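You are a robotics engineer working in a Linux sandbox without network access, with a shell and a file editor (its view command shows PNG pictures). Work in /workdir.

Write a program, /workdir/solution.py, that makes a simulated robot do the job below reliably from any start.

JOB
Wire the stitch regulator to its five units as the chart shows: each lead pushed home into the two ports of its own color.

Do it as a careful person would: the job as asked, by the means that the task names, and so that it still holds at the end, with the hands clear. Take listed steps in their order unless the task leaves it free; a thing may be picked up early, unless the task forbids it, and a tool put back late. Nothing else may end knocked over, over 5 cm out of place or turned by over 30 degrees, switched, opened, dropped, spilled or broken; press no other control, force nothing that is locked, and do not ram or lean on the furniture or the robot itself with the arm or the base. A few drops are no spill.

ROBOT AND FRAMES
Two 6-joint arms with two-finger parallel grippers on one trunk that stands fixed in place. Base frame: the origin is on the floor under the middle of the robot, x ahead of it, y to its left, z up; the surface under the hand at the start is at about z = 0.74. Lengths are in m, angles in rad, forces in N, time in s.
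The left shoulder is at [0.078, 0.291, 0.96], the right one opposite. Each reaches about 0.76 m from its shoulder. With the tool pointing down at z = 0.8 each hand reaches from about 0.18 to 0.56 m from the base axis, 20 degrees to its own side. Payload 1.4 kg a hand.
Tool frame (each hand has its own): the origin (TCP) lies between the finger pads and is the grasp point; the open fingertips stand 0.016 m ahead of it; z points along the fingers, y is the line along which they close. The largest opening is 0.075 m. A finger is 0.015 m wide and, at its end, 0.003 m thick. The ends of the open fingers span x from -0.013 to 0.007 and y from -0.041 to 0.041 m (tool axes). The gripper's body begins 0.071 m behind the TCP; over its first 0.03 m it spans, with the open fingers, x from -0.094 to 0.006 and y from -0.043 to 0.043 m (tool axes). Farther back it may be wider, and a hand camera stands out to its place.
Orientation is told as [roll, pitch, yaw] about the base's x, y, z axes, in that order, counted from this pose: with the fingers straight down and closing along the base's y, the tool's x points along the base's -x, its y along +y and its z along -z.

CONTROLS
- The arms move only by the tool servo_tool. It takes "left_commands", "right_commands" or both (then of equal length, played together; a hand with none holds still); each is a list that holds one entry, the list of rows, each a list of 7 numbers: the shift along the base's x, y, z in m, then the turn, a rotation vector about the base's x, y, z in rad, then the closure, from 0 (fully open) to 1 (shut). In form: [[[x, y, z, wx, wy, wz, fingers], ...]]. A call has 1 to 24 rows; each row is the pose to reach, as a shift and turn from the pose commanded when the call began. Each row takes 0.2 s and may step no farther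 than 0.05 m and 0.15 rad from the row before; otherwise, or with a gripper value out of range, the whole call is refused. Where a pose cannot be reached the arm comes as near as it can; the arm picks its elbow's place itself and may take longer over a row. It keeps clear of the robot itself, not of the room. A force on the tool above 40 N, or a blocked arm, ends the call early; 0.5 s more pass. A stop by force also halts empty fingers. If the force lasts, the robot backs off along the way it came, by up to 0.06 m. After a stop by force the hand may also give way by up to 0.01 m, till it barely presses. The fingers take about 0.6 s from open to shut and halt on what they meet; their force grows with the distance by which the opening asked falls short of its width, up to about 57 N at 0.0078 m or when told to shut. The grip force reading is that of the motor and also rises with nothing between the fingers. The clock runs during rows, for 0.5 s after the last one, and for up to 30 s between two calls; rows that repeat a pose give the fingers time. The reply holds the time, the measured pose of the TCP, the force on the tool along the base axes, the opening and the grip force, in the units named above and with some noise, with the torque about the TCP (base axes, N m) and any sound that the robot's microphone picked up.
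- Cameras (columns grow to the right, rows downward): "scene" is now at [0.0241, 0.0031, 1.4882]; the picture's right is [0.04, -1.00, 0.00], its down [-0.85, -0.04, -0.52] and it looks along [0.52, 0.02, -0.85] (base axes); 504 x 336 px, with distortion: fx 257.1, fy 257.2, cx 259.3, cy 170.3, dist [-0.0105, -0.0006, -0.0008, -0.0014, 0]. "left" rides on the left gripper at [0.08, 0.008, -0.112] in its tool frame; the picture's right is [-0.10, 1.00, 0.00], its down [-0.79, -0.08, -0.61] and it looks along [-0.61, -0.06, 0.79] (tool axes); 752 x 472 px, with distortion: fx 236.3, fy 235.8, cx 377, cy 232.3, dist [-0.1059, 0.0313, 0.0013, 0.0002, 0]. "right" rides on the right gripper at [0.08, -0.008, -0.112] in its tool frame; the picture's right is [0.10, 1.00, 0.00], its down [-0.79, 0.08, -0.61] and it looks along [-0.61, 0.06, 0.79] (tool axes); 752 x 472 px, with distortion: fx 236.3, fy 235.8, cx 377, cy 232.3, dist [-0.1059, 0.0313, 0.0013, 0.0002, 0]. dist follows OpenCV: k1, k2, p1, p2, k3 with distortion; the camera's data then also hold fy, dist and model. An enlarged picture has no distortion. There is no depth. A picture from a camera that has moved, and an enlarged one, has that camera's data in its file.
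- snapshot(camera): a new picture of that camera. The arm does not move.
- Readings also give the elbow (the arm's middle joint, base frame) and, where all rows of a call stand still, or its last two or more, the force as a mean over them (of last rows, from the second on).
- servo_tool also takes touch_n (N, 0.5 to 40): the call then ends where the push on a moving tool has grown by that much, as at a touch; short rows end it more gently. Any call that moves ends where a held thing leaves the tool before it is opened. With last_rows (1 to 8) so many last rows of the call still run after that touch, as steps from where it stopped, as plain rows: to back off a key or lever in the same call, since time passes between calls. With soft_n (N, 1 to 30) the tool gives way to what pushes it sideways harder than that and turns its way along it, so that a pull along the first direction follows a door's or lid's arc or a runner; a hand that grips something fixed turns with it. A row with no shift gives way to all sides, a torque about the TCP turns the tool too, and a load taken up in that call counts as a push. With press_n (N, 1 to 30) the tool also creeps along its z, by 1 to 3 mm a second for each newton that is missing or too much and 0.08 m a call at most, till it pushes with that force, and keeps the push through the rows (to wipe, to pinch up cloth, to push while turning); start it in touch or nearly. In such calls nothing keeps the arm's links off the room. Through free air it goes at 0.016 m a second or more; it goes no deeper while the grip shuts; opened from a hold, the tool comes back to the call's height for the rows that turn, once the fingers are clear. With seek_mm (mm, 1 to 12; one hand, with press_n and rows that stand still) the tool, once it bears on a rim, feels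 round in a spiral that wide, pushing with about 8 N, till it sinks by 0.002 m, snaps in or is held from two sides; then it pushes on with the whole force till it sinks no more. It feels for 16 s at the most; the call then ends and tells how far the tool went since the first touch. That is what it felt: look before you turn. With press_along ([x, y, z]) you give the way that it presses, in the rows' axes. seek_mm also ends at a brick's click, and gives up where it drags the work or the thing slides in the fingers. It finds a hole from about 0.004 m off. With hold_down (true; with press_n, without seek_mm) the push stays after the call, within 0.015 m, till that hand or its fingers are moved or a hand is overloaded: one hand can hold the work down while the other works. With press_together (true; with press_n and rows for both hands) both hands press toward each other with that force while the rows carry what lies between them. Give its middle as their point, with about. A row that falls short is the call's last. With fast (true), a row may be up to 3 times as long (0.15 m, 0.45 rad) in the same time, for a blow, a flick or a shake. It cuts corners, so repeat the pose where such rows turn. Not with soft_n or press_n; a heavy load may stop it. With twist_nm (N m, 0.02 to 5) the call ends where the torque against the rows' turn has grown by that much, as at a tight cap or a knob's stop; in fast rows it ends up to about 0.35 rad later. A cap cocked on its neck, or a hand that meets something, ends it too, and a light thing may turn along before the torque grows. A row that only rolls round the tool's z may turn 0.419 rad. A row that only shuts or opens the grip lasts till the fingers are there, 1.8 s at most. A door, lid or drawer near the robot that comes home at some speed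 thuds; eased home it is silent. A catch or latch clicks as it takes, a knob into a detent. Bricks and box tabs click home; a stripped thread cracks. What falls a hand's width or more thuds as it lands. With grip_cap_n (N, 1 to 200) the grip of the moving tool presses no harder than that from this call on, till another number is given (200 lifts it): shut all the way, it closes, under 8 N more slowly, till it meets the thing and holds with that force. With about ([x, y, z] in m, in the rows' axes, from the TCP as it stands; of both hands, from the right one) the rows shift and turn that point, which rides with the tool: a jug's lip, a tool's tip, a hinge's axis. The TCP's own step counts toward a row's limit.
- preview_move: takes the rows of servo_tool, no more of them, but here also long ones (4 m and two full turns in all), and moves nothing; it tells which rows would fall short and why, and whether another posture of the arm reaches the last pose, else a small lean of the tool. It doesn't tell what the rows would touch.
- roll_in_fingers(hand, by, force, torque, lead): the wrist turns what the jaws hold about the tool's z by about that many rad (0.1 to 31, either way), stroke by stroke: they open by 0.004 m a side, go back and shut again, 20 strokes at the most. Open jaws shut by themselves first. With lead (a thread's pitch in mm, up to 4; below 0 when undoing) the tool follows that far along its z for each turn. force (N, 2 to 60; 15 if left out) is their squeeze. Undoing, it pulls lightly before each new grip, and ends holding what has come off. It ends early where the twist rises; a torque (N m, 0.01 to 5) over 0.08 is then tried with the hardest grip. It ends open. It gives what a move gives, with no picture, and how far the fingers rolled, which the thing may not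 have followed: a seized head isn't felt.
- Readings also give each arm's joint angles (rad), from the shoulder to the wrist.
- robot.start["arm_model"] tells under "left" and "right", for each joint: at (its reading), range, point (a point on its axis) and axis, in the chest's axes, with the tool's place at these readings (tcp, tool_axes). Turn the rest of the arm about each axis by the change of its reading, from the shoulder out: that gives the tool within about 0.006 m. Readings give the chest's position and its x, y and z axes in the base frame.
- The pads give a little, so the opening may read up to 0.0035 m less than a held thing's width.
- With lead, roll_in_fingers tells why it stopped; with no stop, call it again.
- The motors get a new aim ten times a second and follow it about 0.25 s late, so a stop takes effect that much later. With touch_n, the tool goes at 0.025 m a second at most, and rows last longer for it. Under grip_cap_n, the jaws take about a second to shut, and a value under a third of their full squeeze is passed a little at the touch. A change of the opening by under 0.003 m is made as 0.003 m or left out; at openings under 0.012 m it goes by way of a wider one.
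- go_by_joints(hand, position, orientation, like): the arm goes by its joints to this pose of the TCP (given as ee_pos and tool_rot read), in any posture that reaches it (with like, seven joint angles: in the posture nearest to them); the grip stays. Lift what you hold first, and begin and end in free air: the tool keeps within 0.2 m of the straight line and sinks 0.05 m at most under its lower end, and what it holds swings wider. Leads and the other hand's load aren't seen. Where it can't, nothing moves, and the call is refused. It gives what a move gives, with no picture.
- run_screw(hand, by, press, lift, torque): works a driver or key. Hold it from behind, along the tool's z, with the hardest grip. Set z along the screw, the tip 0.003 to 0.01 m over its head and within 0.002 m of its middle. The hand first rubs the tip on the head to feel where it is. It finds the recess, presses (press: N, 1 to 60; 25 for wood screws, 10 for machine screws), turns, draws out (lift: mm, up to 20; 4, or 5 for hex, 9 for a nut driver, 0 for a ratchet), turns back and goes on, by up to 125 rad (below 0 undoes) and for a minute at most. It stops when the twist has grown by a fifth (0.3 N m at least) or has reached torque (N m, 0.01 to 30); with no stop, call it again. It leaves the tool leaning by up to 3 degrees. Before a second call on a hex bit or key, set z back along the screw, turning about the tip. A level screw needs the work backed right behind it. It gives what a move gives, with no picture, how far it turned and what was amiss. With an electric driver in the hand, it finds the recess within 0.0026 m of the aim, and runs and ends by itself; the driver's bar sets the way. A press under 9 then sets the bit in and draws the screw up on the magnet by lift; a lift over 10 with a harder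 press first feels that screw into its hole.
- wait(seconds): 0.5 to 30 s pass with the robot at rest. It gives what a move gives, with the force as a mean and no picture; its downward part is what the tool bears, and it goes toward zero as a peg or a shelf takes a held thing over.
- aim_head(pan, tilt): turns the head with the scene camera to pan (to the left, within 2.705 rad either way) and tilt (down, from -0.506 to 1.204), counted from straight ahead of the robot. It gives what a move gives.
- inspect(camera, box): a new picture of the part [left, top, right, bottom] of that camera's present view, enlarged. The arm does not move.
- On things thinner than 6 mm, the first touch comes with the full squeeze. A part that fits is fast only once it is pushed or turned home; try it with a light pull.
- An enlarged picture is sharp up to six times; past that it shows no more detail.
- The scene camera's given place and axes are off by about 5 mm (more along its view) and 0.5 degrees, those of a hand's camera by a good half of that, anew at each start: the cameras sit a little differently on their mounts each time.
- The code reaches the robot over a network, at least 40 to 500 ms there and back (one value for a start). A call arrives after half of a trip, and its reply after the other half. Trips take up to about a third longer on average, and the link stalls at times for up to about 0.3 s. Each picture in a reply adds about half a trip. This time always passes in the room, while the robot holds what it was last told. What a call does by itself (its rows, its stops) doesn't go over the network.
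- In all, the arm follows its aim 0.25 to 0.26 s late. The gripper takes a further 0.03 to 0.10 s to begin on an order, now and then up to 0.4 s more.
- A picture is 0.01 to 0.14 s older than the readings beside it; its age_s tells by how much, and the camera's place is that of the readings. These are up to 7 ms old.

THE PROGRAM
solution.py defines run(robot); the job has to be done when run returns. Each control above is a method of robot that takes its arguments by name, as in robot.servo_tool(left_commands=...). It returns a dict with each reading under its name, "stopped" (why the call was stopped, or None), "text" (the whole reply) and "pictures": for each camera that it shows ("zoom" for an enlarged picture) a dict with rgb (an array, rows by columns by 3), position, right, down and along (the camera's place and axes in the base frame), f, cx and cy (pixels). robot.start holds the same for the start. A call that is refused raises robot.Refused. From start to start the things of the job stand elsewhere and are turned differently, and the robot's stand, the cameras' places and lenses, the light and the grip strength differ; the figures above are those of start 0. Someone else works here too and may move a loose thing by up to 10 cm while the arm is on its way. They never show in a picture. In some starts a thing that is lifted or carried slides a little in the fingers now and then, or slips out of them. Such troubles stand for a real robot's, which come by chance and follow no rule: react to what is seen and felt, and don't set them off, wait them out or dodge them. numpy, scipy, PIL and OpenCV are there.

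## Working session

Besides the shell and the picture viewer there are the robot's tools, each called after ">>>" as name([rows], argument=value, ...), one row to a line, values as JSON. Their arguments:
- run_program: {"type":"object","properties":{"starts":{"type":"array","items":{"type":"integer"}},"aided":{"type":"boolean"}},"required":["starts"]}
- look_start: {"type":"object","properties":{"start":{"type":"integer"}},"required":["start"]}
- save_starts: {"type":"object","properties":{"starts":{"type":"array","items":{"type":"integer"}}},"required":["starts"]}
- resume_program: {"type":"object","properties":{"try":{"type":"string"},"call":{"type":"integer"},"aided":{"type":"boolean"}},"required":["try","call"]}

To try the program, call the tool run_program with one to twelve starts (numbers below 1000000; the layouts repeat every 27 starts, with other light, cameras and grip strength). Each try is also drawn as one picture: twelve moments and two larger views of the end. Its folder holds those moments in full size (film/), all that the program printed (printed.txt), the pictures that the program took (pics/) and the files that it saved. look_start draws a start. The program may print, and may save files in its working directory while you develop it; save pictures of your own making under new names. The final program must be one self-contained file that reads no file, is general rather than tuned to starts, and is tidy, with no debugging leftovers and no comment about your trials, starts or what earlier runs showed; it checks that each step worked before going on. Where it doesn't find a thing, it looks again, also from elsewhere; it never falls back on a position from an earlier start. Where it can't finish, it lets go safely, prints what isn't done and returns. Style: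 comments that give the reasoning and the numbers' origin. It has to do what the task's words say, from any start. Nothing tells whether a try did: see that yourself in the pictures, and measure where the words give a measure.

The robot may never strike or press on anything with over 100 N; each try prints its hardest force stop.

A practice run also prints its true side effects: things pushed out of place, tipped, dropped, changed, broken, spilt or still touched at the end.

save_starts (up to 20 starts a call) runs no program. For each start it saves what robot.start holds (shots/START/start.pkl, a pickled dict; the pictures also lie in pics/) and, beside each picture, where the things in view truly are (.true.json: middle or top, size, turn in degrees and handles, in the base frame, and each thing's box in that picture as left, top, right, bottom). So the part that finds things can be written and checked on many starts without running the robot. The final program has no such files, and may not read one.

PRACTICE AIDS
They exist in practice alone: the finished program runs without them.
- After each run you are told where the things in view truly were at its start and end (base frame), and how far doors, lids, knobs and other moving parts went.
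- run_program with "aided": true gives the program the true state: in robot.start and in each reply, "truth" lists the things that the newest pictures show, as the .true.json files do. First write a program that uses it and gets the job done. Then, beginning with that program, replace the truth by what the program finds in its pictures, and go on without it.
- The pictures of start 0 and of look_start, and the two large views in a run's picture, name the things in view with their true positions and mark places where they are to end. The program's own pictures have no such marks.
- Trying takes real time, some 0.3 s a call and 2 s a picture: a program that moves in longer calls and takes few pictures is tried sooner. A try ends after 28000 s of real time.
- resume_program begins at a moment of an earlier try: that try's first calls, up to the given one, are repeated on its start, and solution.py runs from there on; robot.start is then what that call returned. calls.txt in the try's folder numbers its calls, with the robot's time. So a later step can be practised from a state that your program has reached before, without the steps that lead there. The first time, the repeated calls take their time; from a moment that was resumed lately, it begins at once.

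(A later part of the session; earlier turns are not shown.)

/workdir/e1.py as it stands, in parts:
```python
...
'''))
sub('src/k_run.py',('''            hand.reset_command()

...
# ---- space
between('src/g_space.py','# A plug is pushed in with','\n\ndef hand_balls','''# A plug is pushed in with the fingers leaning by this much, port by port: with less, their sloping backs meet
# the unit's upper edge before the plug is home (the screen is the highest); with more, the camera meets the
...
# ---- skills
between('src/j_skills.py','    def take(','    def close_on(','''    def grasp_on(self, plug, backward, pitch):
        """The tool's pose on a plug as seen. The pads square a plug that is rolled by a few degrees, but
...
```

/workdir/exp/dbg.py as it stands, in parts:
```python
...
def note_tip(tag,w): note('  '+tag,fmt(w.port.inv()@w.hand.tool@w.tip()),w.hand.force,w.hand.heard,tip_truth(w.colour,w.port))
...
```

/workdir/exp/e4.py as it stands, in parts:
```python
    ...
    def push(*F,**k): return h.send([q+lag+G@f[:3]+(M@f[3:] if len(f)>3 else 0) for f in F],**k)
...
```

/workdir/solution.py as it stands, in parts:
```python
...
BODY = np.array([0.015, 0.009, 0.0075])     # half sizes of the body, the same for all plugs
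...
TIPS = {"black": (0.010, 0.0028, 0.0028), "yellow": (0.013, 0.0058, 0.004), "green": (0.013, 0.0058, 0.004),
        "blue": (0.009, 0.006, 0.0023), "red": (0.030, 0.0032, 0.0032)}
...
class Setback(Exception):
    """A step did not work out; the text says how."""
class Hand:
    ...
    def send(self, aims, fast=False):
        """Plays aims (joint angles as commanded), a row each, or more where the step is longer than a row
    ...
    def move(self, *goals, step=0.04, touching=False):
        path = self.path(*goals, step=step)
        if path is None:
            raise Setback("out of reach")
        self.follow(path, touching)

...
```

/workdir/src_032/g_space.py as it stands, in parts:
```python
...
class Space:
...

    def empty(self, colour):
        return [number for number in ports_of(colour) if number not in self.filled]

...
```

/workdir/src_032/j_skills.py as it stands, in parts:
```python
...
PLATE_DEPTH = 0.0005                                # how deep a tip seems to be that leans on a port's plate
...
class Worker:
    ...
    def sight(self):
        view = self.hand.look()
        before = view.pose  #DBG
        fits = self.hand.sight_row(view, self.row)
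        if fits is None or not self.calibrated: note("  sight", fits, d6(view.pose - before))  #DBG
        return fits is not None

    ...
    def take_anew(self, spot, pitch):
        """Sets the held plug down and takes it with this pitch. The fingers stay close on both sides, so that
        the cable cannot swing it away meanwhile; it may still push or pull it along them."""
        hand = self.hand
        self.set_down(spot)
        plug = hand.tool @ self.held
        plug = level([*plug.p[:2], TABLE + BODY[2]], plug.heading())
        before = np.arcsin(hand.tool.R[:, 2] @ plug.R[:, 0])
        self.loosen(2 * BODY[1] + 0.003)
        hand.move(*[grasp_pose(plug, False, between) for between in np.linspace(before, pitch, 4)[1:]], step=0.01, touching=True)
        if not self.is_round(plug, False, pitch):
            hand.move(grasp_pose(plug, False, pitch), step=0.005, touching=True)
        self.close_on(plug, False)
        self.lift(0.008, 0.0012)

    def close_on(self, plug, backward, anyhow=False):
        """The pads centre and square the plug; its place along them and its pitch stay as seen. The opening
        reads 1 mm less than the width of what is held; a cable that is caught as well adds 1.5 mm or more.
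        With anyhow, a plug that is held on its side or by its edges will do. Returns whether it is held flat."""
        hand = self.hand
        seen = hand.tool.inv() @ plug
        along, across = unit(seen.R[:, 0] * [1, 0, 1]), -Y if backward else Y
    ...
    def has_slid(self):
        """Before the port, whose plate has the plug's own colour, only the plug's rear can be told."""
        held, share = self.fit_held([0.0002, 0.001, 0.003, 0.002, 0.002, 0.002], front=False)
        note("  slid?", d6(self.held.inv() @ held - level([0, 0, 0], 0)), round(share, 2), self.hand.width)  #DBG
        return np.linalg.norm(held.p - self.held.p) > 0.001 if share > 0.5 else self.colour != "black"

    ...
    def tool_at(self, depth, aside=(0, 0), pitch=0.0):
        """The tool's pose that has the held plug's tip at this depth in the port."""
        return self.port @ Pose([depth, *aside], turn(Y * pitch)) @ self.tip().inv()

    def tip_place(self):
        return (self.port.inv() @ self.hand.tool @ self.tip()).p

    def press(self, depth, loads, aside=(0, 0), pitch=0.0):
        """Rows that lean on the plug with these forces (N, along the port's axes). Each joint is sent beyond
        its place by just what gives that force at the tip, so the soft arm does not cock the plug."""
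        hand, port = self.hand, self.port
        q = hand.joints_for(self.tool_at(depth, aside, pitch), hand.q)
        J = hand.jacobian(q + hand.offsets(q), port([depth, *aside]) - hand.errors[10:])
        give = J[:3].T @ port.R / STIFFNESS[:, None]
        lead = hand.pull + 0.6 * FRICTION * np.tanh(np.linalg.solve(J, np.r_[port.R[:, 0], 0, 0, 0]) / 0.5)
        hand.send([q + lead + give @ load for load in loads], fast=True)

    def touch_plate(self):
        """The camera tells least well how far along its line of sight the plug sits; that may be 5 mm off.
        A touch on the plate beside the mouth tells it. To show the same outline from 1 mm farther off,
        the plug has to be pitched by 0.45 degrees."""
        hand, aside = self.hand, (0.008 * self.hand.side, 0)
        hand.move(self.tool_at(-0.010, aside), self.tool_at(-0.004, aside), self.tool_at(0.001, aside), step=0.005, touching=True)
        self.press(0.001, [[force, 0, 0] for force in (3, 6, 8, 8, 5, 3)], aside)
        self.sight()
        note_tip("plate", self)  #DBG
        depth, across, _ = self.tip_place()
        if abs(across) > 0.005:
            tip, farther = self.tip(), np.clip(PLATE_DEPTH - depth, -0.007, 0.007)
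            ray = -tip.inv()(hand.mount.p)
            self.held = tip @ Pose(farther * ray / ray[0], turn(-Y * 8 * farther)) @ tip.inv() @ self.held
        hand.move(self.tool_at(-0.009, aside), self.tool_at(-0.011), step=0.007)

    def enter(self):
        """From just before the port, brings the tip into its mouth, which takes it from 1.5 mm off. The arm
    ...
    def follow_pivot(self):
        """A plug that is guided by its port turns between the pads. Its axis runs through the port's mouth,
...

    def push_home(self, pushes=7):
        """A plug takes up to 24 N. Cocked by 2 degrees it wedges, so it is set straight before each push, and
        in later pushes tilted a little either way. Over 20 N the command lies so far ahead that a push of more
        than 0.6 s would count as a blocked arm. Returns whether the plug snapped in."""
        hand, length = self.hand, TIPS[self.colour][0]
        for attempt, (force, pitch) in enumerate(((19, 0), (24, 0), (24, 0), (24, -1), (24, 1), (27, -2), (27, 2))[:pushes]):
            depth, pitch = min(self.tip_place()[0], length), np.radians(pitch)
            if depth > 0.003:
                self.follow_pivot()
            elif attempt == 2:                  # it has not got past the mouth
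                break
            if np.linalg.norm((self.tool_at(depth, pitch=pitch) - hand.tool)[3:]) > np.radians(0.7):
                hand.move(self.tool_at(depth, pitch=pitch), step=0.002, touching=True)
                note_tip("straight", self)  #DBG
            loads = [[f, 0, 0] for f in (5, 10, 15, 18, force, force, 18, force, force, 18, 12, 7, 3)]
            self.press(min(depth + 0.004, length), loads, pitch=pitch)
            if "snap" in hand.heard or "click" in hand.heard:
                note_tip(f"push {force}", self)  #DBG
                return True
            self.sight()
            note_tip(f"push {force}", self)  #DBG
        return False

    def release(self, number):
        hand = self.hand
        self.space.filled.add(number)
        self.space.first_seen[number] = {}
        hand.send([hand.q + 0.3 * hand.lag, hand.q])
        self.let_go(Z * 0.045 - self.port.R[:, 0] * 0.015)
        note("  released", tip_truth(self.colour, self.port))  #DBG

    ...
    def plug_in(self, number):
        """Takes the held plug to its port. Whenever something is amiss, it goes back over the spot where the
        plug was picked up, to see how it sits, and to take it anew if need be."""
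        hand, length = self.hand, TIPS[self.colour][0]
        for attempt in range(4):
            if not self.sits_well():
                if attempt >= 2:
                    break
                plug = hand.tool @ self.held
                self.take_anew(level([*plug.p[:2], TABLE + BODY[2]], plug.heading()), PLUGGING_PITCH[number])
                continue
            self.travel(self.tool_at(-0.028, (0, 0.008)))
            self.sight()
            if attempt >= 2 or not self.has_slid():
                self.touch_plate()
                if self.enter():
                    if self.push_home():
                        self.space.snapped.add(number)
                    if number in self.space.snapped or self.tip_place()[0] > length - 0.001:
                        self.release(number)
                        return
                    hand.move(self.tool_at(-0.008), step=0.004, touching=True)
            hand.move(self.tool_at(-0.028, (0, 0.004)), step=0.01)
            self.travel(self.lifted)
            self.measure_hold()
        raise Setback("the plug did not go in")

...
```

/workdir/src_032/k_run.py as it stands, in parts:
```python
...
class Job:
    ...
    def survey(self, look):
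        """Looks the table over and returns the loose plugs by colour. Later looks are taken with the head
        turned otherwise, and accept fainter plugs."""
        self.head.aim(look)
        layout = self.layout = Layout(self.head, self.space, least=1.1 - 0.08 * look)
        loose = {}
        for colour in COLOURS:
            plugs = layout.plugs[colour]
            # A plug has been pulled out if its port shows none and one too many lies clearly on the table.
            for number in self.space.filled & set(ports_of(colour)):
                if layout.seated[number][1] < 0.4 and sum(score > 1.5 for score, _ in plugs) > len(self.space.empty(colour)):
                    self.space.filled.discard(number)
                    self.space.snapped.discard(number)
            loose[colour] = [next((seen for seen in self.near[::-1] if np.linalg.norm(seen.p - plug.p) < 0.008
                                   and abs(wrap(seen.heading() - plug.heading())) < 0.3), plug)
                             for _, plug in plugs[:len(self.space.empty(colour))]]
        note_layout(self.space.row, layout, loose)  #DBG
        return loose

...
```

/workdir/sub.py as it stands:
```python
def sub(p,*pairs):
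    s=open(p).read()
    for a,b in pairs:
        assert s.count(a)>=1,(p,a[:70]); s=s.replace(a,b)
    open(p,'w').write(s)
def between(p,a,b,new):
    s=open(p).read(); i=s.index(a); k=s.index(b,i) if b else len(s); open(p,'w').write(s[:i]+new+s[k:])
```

```bash
cd /workdir && sed -n '/^96 STEP/,/^169 LAYOUT/p' runs/032_start10/notes.txt | cut -c1-230; echo; sed -n '/^319 STEP/,/^454 LAYOUT/p' runs/032_start10/notes.txt | cut -c1-230
```

```text
96 STEP 2.4 left green (-126,14 240) A 20 -> (-130,30 270) 5
99   see green [-127.4   10.1  -32.5] [   0.3    0.9 -120.3] 0.9 err [-3. -9.  3.] 180
101   see green [-127.7    9.8  -32.9] [   0.6    0.7 -120. ] 0.96 err [-3. -9.  2.] -180
103   see green [-127.8    9.7  -33.1] [   0.4    0.3 -120.8] 0.89 err [ -3. -10.   2.] 179
103   grasp miss [-1.  -0.4  1.5] [-0.3  0.9  2.6]
104   width 0.0168 held [-5.7  0.  16.7] [180.  -20.4 180. ] seen [-5.7  0.2 16.7] [ 180.   -20.4 -179.2]
108   grasp miss [-0.1 -0.2 -1.2] [ 2.8 -0.6 -0.8]
109   width 0.0172 held [-5.8  0.  16.8] [180.  -34.7 180. ] seen [-5.8  0.1 16.8] [ 179.8  -34.7 -180. ]
111   hold [ 3.7 -0.   3.1] [ 0.1 -8.4 -0. ] 0.57 0.0172
114   slid? [-0.  0.  0.] [0. 0. 0.] 0.0 0.0172
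117   hold [ 0.1 -0.1 -0. ] [ 0.3  0.4 -0.1] 0.68 0.0172
120   slid? [0. 0. 0.] [-0. -0.  0.] 0.0 0.0172
123   hold [-0.4 -0.   0. ] [ 0.1 -0.4 -0. ] 0.68 0.0172
128   plate [-8.9  6.6 -2.2] [ 0.7  1.5 -0.7] [-8.1  1.7  0.9]  true [ 3. 10. -4.] 78.0 80
130   at 4 [-6.5  0.2 -0.1] [0.  0.2 0. ] [-4.   1.6  0.4]  true [0. 5. 3.] 79.0 79
131   in [-2.3 -0.4 -0.4] [ 0.4  0.8 -0.1] [-5.   3.1 -1.2]  true [4. 4. 3.] 79.0 78
133   feel 0 [-1.1  0.6  0.5] [ 0.5  0.5 -0.2] [-5.8  1.1  0.3]  true [4. 4. 3.] 78.0 78
135   at 4 [-5.8  0.8  0.4] [ 0.1 -0.   0.1] [-2.7  1.5  0. ]  true [1. 5. 3.] 79.0 79
136   in [-2.2  0.4 -0.6] [0.4 0.8 0.1] [-4.9  2.  -0.3]  true [4. 5. 3.] 79.0 78
138   feel 0 [-1.   1.3  0.6] [ 0.5  0.4 -0.1] [ 0.2 -2.1  2. ]  true [4. 5. 3.] 79.0 78
140   at 4 [-6.   1.3  2.3] [0.1 0.3 0. ] [-3.2  1.   0.9]  true [1. 6. 5.] 79.0 79
141   in [-2.4  0.6 -0.2] [0.6 1.1 0.1] [-5.   2.   0.8]  true [4. 5. 3.] 79.0 78
143   feel 0 [-0.9  1.6  0.7] [ 0.4  0.6 -0. ] [-4.1 -0.2  2.3]  true [4. 5. 3.] 79.0 78
145   at 4 [-5.3  0.7 -0.5] [-0.1  0.1  0.2] [-4.1  1.3 -0.4]  true [2. 5. 2.] 79.0 79
146   in [-2.6  0.5 -0.5] [0.2 0.6 0.1] [-6.1  1.5  1.5]  true [4. 4. 3.] 79.0 78
148   feel 0 [-1.1  1.   0.5] [ 0.4  0.5 -0.1] [-1.7 -2.   1.5]  true [4. 5. 3.] 79.0 78
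150   at 4 [-6.1  1.8 -0.6] [ 0.1 -0.   0. ] [-5.5  3.9  0.5]  true [1. 6. 2.] 79.0 79
151   in [-2.4  2.7  0. ] [0.4 0.6 0.1] [-5.4  1.8  0.7]  true [5. 7. 3.] 79.0 78
153   feel 0 [-0.6  3.4  1.1] [0.5 0.4 0. ] [-0.8  0.5  0.9]  true [5. 7. 3.] 79.0 78
155   at 4 [-5.1  0.3  0.6] [0.2 0.4 0.3] [-2.3  0.8  0.3]  true [2. 5. 3.] 80.0 78
156   in [-2.6 -0.3 -0.2] [ 0.7  1.  -0.1] [-4.2  1.8  0.6]  true [4. 4. 3.] 79.0 78
158   feel 0 [-1.2  0.6  0.5] [ 0.5  0.4 -0.1] [-0.7 -1.9  3.2]  true [4. 4. 3.] 79.0 78
162   hold [-0.9  0.1  1.1] [ 0.2 -2.1 -0. ] 0.7 0.0172
162 SETBACK the plug did not go in
169 LAYOUT t=261 bla:(-199,235 205)1.7(-237,310 204)1.2 yel:(-115,205 157)1.9(-83,282 157)1.8 gre:(-132,22 258)1.9 blu:(-209,-24 172)1.9(-217,-108 175)1.8 red:(-104,-306 181)1.9(-102,-390 181)1.9 yel>bla gre>yel gre>yel

319 STEP 2.6 right red (-137,-207 125) A 20 -> (-107,-207 94) 7
322   see red [-140.9 -201.5  -37.3] [ -0.3  -1.5 125.4] 1.0 err [  0. -10.  -2.] 0
324   see red [-140.8 -201.6  -36.1] [ -0.3  -1.5 125.3] 0.99 err [  0. -10.  -1.] 0
326   see red [-141.  -201.8  -35.7] [ -0.4  -1.3 125.1] 0.99 err [ -0. -10.  -1.] 0
326   grasp miss [-0.3  1.7 -0.3] [ 0.1 -0.2  1.1]
327   width 0.0172 held [-5.7 -0.  14.7] [180.  -18.5 180. ] seen [-5.7 -1.8 14.7] [ 179.2  -18.5 -179.7]
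331   grasp miss [ 0.8  0.8 -0.5] [0.1 0.2 1. ]
332   width 0.0168 held [-4.4 -0.  16.8] [180.  -35.2 180. ] seen [-4.4 -0.8 16.8] [-179.9  -35.2  179.8]
334   hold [11.1  0.3 -7.1] [-0.3 20.   0. ] 0.89 0.0168
338   grasp miss [ 0.5 -0.  -1. ] [-0.5 -1.2 -1.3]
339   width 0.0172 held [-4.9 -0.  16.6] [180.  -35.6 180. ] seen [-4.9 -0.1 16.6] [ 179.7  -35.6 -179.6]
341   hold [11.7  0.6  0.7] [-0.6 -2.3  0.2] 0.53 0.0172
345   grasp miss [-2.8  0.4 -1.4] [-0.1  0.1  2.4]
346   width 0.0172 held [-8.  -0.  18.1] [180.  -34.8 180. ] seen [-8.  -0.3 18.1] [179.9 -34.8 179.8]
348   hold [ 8.9  0.3 -7.3] [ 0.  19.9 -0. ] 0.92 0.0172
348 SETBACK the plug did not go in
355 LAYOUT t=577 bla:(-199,236 206)1.6(-238,310 204)1.2 blu:(-209,-24 172)1.9(-217,-108 175)1.8 red:(-104,-390 188)1.9(-118,-191 114)1.9 gre>yel gre>yel yel>gre
355 SEATED 1:0.6/0.7 2:0.1/0.8 4:0.9/0.7 5:-0.0/0.8
355 STEP 1.3 right red (-118,-191 114) A 35 ->  7
358   see red [-121.1 -186.3  -36.1] [ -0.6  -0.5 114.2] 1.0 err [ -1. -11.  -1.] 0
360   see red [-121.8 -186.1  -35.5] [ -0.6  -0.7 114.2] 0.99 err [ -2. -10.  -1.] 0
362   see red [-121.4 -186.7  -34.6] [ -0.9   0.  114.1] 0.97 err [ -2. -11.   0.] 0
362   grasp miss [ 0.5  1.8 -0.7] [ 0.1 -0.3  1.5]
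363   width 0.0172 held [-4.9 -0.  16.8] [180.  -34.9 180. ] seen [-4.9 -1.9 16.8] [ 178.9  -34.9 -179.7]
365   hold [-0.2  0.   0.1] [-0.4 -0.2  0.1] 0.97 0.0172
368   slid? [-0.1  0.  -0.1] [-0.  0.  0.] 1.0 0.0172
371   plate [ 1.6 -3.7  2.6] [ 0.4 -0.6  0.2] [-2.9 -0.2 -0.3]  true [12.  2.  3.] -88.0 90
373   at 4 [-3.9  0.3  1.2] [ 0.3 -0.  -0. ] [-2.4 -1.1  0.4]  true [7. 6. 2.] -89.0 90
374   in [ 2.8 -0.3  0.1] [ 0.1 -0.1 -0.2] [-4.1 -1.6  0.3]  true [13.  6.  1.] -89.0 90
375   feel red [ 3.9 -0.4  1.5] [ 0.2 -0.4 -0.1] [ 0.6  0.8 -0.6]  true [14.  6.  1.] -89.0 90
377   feel 0 [10.9 -1.1 -0.3] [ 0.  -0.  -0.2] [-4.9 -1.3 -0.5]  true [21.  5.  0.] -89.0 90
379   push 19 [21.5 -0.9  0.5] [ 0.5 -1.3 -0.4] [ 2.7  1.2 -1.9]  true [32.  6.  0.] -89.0 90
380   straight [21.  -0.6 -0.9] [ 0.1 -0.2 -0.3] [-2.6 -1.3  1.1]  true [32.  6.  0.] -89.0 89
381   push 24 [31.8 -1.   0.3] [ 0.9 -1.5 -0.7] [-3.8 -1.1 -3.6] snap true [42.  6.  0.] -90.0 90
384   released true [42.  6.  0.] -89.0 90
388 LAYOUT t=632 bla:(-199,236 205)1.6(-238,310 204)1.2 blu:(-209,-24 172)1.9(-217,-108 174)1.8 red:(-118,-384 236)1.9 gre>yel gre>yel yel>gre
388 SEATED 1:0.6/0.8 2:-0.0/0.8 4:0.8/0.8 5:0.0/1.0 7:0.0/0.8
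388 STEP 1.7 right red (-118,-384 236) A -12 -> (-139,-349 267) 9
391   see red [-121.7 -385.   -35.8] [   0.2   -0.3 -124.9] 1.0 err [ 0.  1. -1.] -1
393   see red [-121.7 -384.9  -34.8] [   0.6   -0.6 -124.9] 1.0 err [0. 1. 0.] -1
395   see red [-121.5 -384.9  -34. ] [   0.6   -0.3 -124.5] 1.0 err [0. 1. 1.] -0
395   grasp miss [ 1.1 -2.3 -1.5] [ 0.5 -0.9  1.9]
396   width 0.0168 held [-3.2  0.  12. ] [180.   12.3 180. ] seen [-3.2  2.3 12. ] [-179.3   12.3  179.6]
400   grasp miss [-0.6  0.8  0.4] [-2.3 -0.9 -0.4]
401   width 0.0114 held [-5.2 -0.  18.3] [180.  -34.9 180. ] seen [-5.2 -1.  18.3] [ 179.6  -34.9 -179.6]
401 SETBACK the fingers do not hold the plug alone
407 LAYOUT t=664 bla:(-199,236 205)1.6(-238,310 203)1.2 blu:(-209,-24 172)1.9(-217,-108 174)1.8 red:(-143,-368 243)1.9 gre>yel gre>yel yel>gre
407 SEATED 1:0.6/0.7 2:0.0/0.8 4:1.0/0.8 5:-0.2/0.9 7:-0.1/0.7
407 STEP 1.7 right red (-143,-368 243) A 3 -> (-133,-355 302) 9
410   see red [-146.9 -369.8  -36.4] [  -0.4    0.  -118. ] 0.99 err [-1.  1. -1.] -1
412   see red [-146.6 -369.7  -35.3] [  -0.    -0.5 -117.9] 1.0 err [-1.  1. -0.] -1
414   see red [-146.4 -368.1  -34.4] [  -0.4    0.1 -117.7] 0.91 err [-0.  3.  1.] -1
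414   grasp miss [ 0.7  0.2 -2. ] [ 1.4 -0.3  0.9]
415   width 0.0168 held [-4.3 -0.  11. ] [180.  -3. 180.] seen [-4.3 -0.2 11. ] [179.4  -3.  180. ]
419   grasp miss [ 0.2 -1.4  0.3] [-0.3 -0.1 -0.1]
420   width 0.0172 held [-4.5  0.  17.8] [180.  -35.2 180. ] seen [-4.5  1.4 17.8] [-179.7  -35.2  179.8]
422   hold [4.2 0.4 1.2] [-0.  -1.   0.1] 1.0 0.0172
425   slid? [-0.  -0.1 -0. ] [-0.  0.  0.] 1.0 0.017
428   plate [ 6.2 -6.6  3.5] [ 0.2 -0.9  0.5] [-2.5  0.3  0.6]  true [12. -2.  5.] -89.0 89
430   at 4 [-4.5 -0.6  0.6] [-0.4 -0.  -0.1] [-1.7 -1.3  0.3]  true [8. 3. 0.] -90.0 90
431   in [3.4 0.5 0.3] [ 0.4 -0.   0. ] [-3.  -1.2  1.6]  true [15.  6.  0.] -90.0 90
432   feel red [4.9 0.1 1.9] [ 0.3 -0.6 -0.1] [-0.1  0.1 -0.4]  true [16.  6.  0.] -90.0 91
434   feel 0 [11.1  0.7  0.9] [0.1 0.5 0.1] [-5.5  0.9  2.9]  true [22.  6.  0.] -90.0 90
435   straight [11.2  0.2  1.3] [ 0.1 -0.1 -0. ] [0.9 0.9 0.6]  true [22.  6. -1.] -90.0 91
437   push 19 [19.9  0.5  2.9] [ 0.3 -1.5  0. ] [-3.6  1.3  0. ]  true [32.  6.  0.] -90.0 90
438   straight [19.6  1.5 -0. ] [0.4 0.7 0.1] [ 3.8 -0.4 -0.4]  true [31.  6. -1.] -90.0 91
440   push 24 [20.7  1.  -0. ] [0.3 0.6 0.2] [-9.7 -0.2  7.1]  true [31.  6. -1.] -90.0 91
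441   straight [19.5  2.  -0.4] [0.3 0.3 0.1] [-1.7 -0.5  6.8]  true [31.  6. -1.] -90.0 92
443   push 24 [20.4  0.8  0.1] [0.4 0.7 0.2] [-7.8  0.2  4.4]  true [31.  6. -1.] -90.0 91
444   straight [19.3  1.9 -0. ] [ 0.3 -0.2  0.2] [-1.   0.1  6.6]  true [31.  6. -1.] -90.0 92
446   push 24 [20.2  0.7  1.1] [ 0.4 -0.4  0.1] [-11.   -0.4   8.3]  true [31.  6. -1.] -90.0 91
447   push 24 [29.4  1.3  2.8] [ 0.4 -0.6  0.1] [-4.2  0.8 -1.1] snap true [41.  6.  0.] -90.0 90
450   released true [41.  6.  0.] -90.0 90
454 LAYOUT t=738 bla:(-199,236 206)1.6(-238,310 204)1.2 blu:(-209,-24 172)1.9(-217,-108 175)1.8 gre>yel gre>yel yel>gre
```

```bash
cd /workdir && for s in 7 8 9 11 12 13 27; do echo == $s; python3 brief.py 032_start$s | grep -E '\*\*|TIP|<' | cut -c1-200; tail -1 runs/032_start$s/printed.txt; done
```

```text
== 7
401 2.3 left yellow (-156,92 219) A 3 -> (-142,112 254) 4 g TIP   [418]  
418 3.8 left yellow (-154,92 219) A 3 -> (-140,111 254) 4 g TIP   [435]  
435 5.0 left yellow (-153,91 220) B -12 -> (-170,99 270) g TIP   [452] yel(-144,110 246) 
calls 549 clock 1049.6
== 8
123 3.7 left green (-113,-10 183) B 3 -> (-204,-77 240) **  no free way   [137]  
242 3.8 left blue (-211,-135 212) B 15 -> (-154,5 75) **  no free way   [247]  
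347 2.1 left yellow (-126,322 109) A 3 -> (-156,322 55) 1 g g g g **  the plug did not go in   [383] yel(-151,344 100) 
428 2.6 left yellow (-194,65 217) A 20 -> (-177,57 253) 4 g g **  the fingers do not hold the plug alone   [448] yel(-193,39 230) 
calls 559 clock 1148.4
== 9
188 2.3 left yellow (-84,276 109) A 20 -> (-122,266 82) 1 g g g **  the fingers do not hold the plug alone   [214] bla(-154,336 154) yel(-121,291 99) 
393 2.2 left black (-206,117 206) A -25 -> (-206,117 244) 3 g g g **  the fingers do not hold the plug alone   [420] bla(-215,99 222) 
420 2.0 left black (-215,99 222) A 3 -> (-215,99 256) 3 g g g g **  the plug did not go in   [457] bla(-246,82 242) 
calls 601 clock 941.4
== 11
385 2.8 left yellow (-156,-23 225) A 20 -> (-142,-4 259) 4 g g g g **  the plug did not go in   [421] yel(-169,-19 230) 
calls 510 clock 856.6
== 12
147 2.6 left green (-70,77 257) A 3 -> (-108,58 283) 5 g g g g **  the plug did not go in   [183] gre(-113,94 274) 
calls 534 clock 859.1
== 13
calls 536 clock 1050.1
== 27
calls 566 clock 1187.9
```

```bash
cd /workdir && cat runs/0[23]*/notes.txt | grep -E ' ! ' | sed -E 's/^[0-9]+ +//; s/[0-9]+(\.[0-9]+)?/N/g' | cut -c1-220 | sort | uniq -c | sort -rn | head -30; for r in runs/03[12]*; do python3 brief.py $(basename $r); done | grep -oE '( g)+( t| \*\*| TIP|   )' | sort | uniq -c
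```

```text
     20 ! servo_tool stopped in row N (right hand): the arm was blocked; the commanded pose is now the measured one []
      2 ! servo_tool None ["right hand out of reach, approached as far as the arm can: row N (row N: the arm would meet the robot's body; short by N m and N rad)"]
      2 ! servo_tool None ["left hand out of reach, approached as far as the arm can: row N (row N: the arm would meet the robot's body; short by N m and N rad)"]
      1 ! servo_tool stopped in row N (right hand): the force on the tool passed its limit at N N (the readings are from after the stop); the commanded pose is now the measured one []
      1 ! servo_tool stopped in row N (left hand): the arm was blocked; the commanded pose is now the measured one []
     96  g   
      2  g **
     11  g TIP
      2  g g **
      5  g g g **
      5  g g g g **
      3  g g g g t
      5  g g g t
     54  g g t
     58  g t
```

```bash
cd /workdir && grep -h 'slid?' runs/03[12]*/notes.txt | awk '{print}' | python3 -c "
import sys,re,numpy as np
n=0
for l in sys.stdin:
    a=[np.array(x.split(),float) for x in re.findall(r'\[([^\]]*)\]',l)]; share=float(l.split()[-2]); n+=1
    if np.linalg.norm(a[0])>0.8 or share<0.55: print(l.strip())
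print(n)"; cat runs/032_start13/printed.txt; ls runs/032_start13 | head -20
```

```text
114   slid? [-0.  0.  0.] [0. 0. 0.] 0.0 0.0172
120   slid? [0. 0. 0.] [-0. -0.  0.] 0.0 0.0172
59   slid? [-0.1 -0.2 -2.8] [ 0.  0. -0.] 0.58 0.0171
118
All ten plugs are home.
calls 536 clock 1050.1
calls.txt
film
film.png
log.pkl
notes.txt
pics
printed.txt
solution.py
```

```bash
cd /workdir && cat > ed.py <<'EOF'
from sub import *
p='src/j_skills.py'
between(p,'    def push_home(','    def release(','''    def push(self, force, pitch=0.0):
        """Cocked by 2 degrees a plug wedges, so it is set straight first. Over 20 N the command lies so far
        ahead that a push of more than 0.6 s would count as a blocked arm; hence two short ones.
        Returns whether the plug snapped in."""
        hand, length = self.hand, TIPS[self.colour][0]
        depth = min(self.tip_place()[0], length)
        if depth > 0.003:
            self.follow_pivot()
        if np.linalg.norm((self.tool_at(depth, pitch=pitch) - hand.tool)[3:]) > np.radians(0.7):
            hand.move(self.tool_at(depth, pitch=pitch), step=0.002, touching=True)
            note_tip("straight", self)  #DBG
        loads = [[f, 0, 0] for f in (5, 10, 15, 18, force, force, 18, force, force, 18, 12, 7, 3)]
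        self.press(min(depth + 0.004, length), loads, pitch=pitch)
        self.sight()
        note_tip(f"push {force}", self)  #DBG
        return "snap" in hand.heard or "click" in hand.heard

    def push_home(self, number, pushes=7):
        """A plug takes up to 24 N. One that will not go is tilted a little either way in later pushes.
        The catch snaps up to 2 mm before the end, so one more push follows it."""
        for attempt, (force, pitch) in enumerate(((19, 0), (24, 0), (24, 0), (24, -1), (24, 1), (27, -2), (27, 2))[:pushes]):
            if attempt == 2 and self.tip_place()[0] < 0.003:        # it has not got past the mouth
                return
            if self.push(force, np.radians(pitch)):
                self.space.snapped.add(number)
                self.push(24)
                return

''')
sub(p,("""        self.space.filled.add(number)
        self.space.first_seen[number] = {}
""","""        self.space.fill(number)
"""),
("""        hand.send([q + lead + give @ load for load in loads], fast=True)
""","""        hand.send([q + lead + give @ load for load in loads], fast=True)
        if hand.width < BODY[1]:
            raise Setback("the plug has left the fingers")
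"""),
("""        the plug has to be pitched by 0.45 degrees.\"\"\"""","""        the plug has to be pitched by 0.45 degrees. Returns whether the touch came about where it should.\"\"\""""),
("""np.clip(PLATE_DEPTH - depth, -0.007, 0.007)
""","""np.clip(PLATE_DEPTH - depth, -0.007, 0.007)
"""),
("""        hand.move(self.tool_at(-0.009, aside), self.tool_at(-0.011), step=0.007)
""","""        hand.move(self.tool_at(-0.009, aside), self.tool_at(-0.011), step=0.007)
        return depth > -0.006
"""),
("""            if attempt >= 2 or not self.has_slid():
                self.touch_plate()
                if self.enter():
                    if self.push_home():
                        self.space.snapped.add(number)
                    if number in self.space.snapped or self.tip_place()[0] > length - 0.001:
                        self.release(number)
                        return
                    hand.move(self.tool_at(-0.008), step=0.004, touching=True)
""","""            if (attempt >= 2 or not self.has_slid()) and self.touch_plate() and self.enter():
                try:
                    self.push_home(number)
                    home = number in self.space.snapped or self.tip_place()[0] > length - 0.001
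                    if not home:
                        hand.move(self.tool_at(-0.008), step=0.004, touching=True)
                except Setback:             # the plug stays in the port; the head will tell how it stands
                    self.release(number)
                    raise
                if home:
                    self.release(number)
                    return
"""),
("""        self.close_on(plug, False)
        if self.push_home(3 if number in self.space.snapped else 7):
            self.space.snapped.add(number)
        self.release(number)
""","""        try:
            self.close_on(plug, False)
            self.push_home(number, 3 if number in self.space.snapped else 7)
        finally:
            there = hand.width > BODY[1]
            self.release(number)
            if not there:
                self.space.vacate(number)
"""))
sub('src/g_space.py',("""    def empty(self, colour):""","""    def fill(self, number):
        self.filled.add(number)
        self.first_seen[number] = {}

    def vacate(self, number):
        self.filled.discard(number)
        self.snapped.discard(number)

    def empty(self, colour):"""))
sub('src/k_run.py',("""                    self.space.filled.discard(number)
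                    self.space.snapped.discard(number)
""","""                    self.space.vacate(number)
"""))
EOF
python3 ed.py && ./b.sh exp/dbg.py && wc solution.py
```

```text
 1808 12108 98125 solution.py
```

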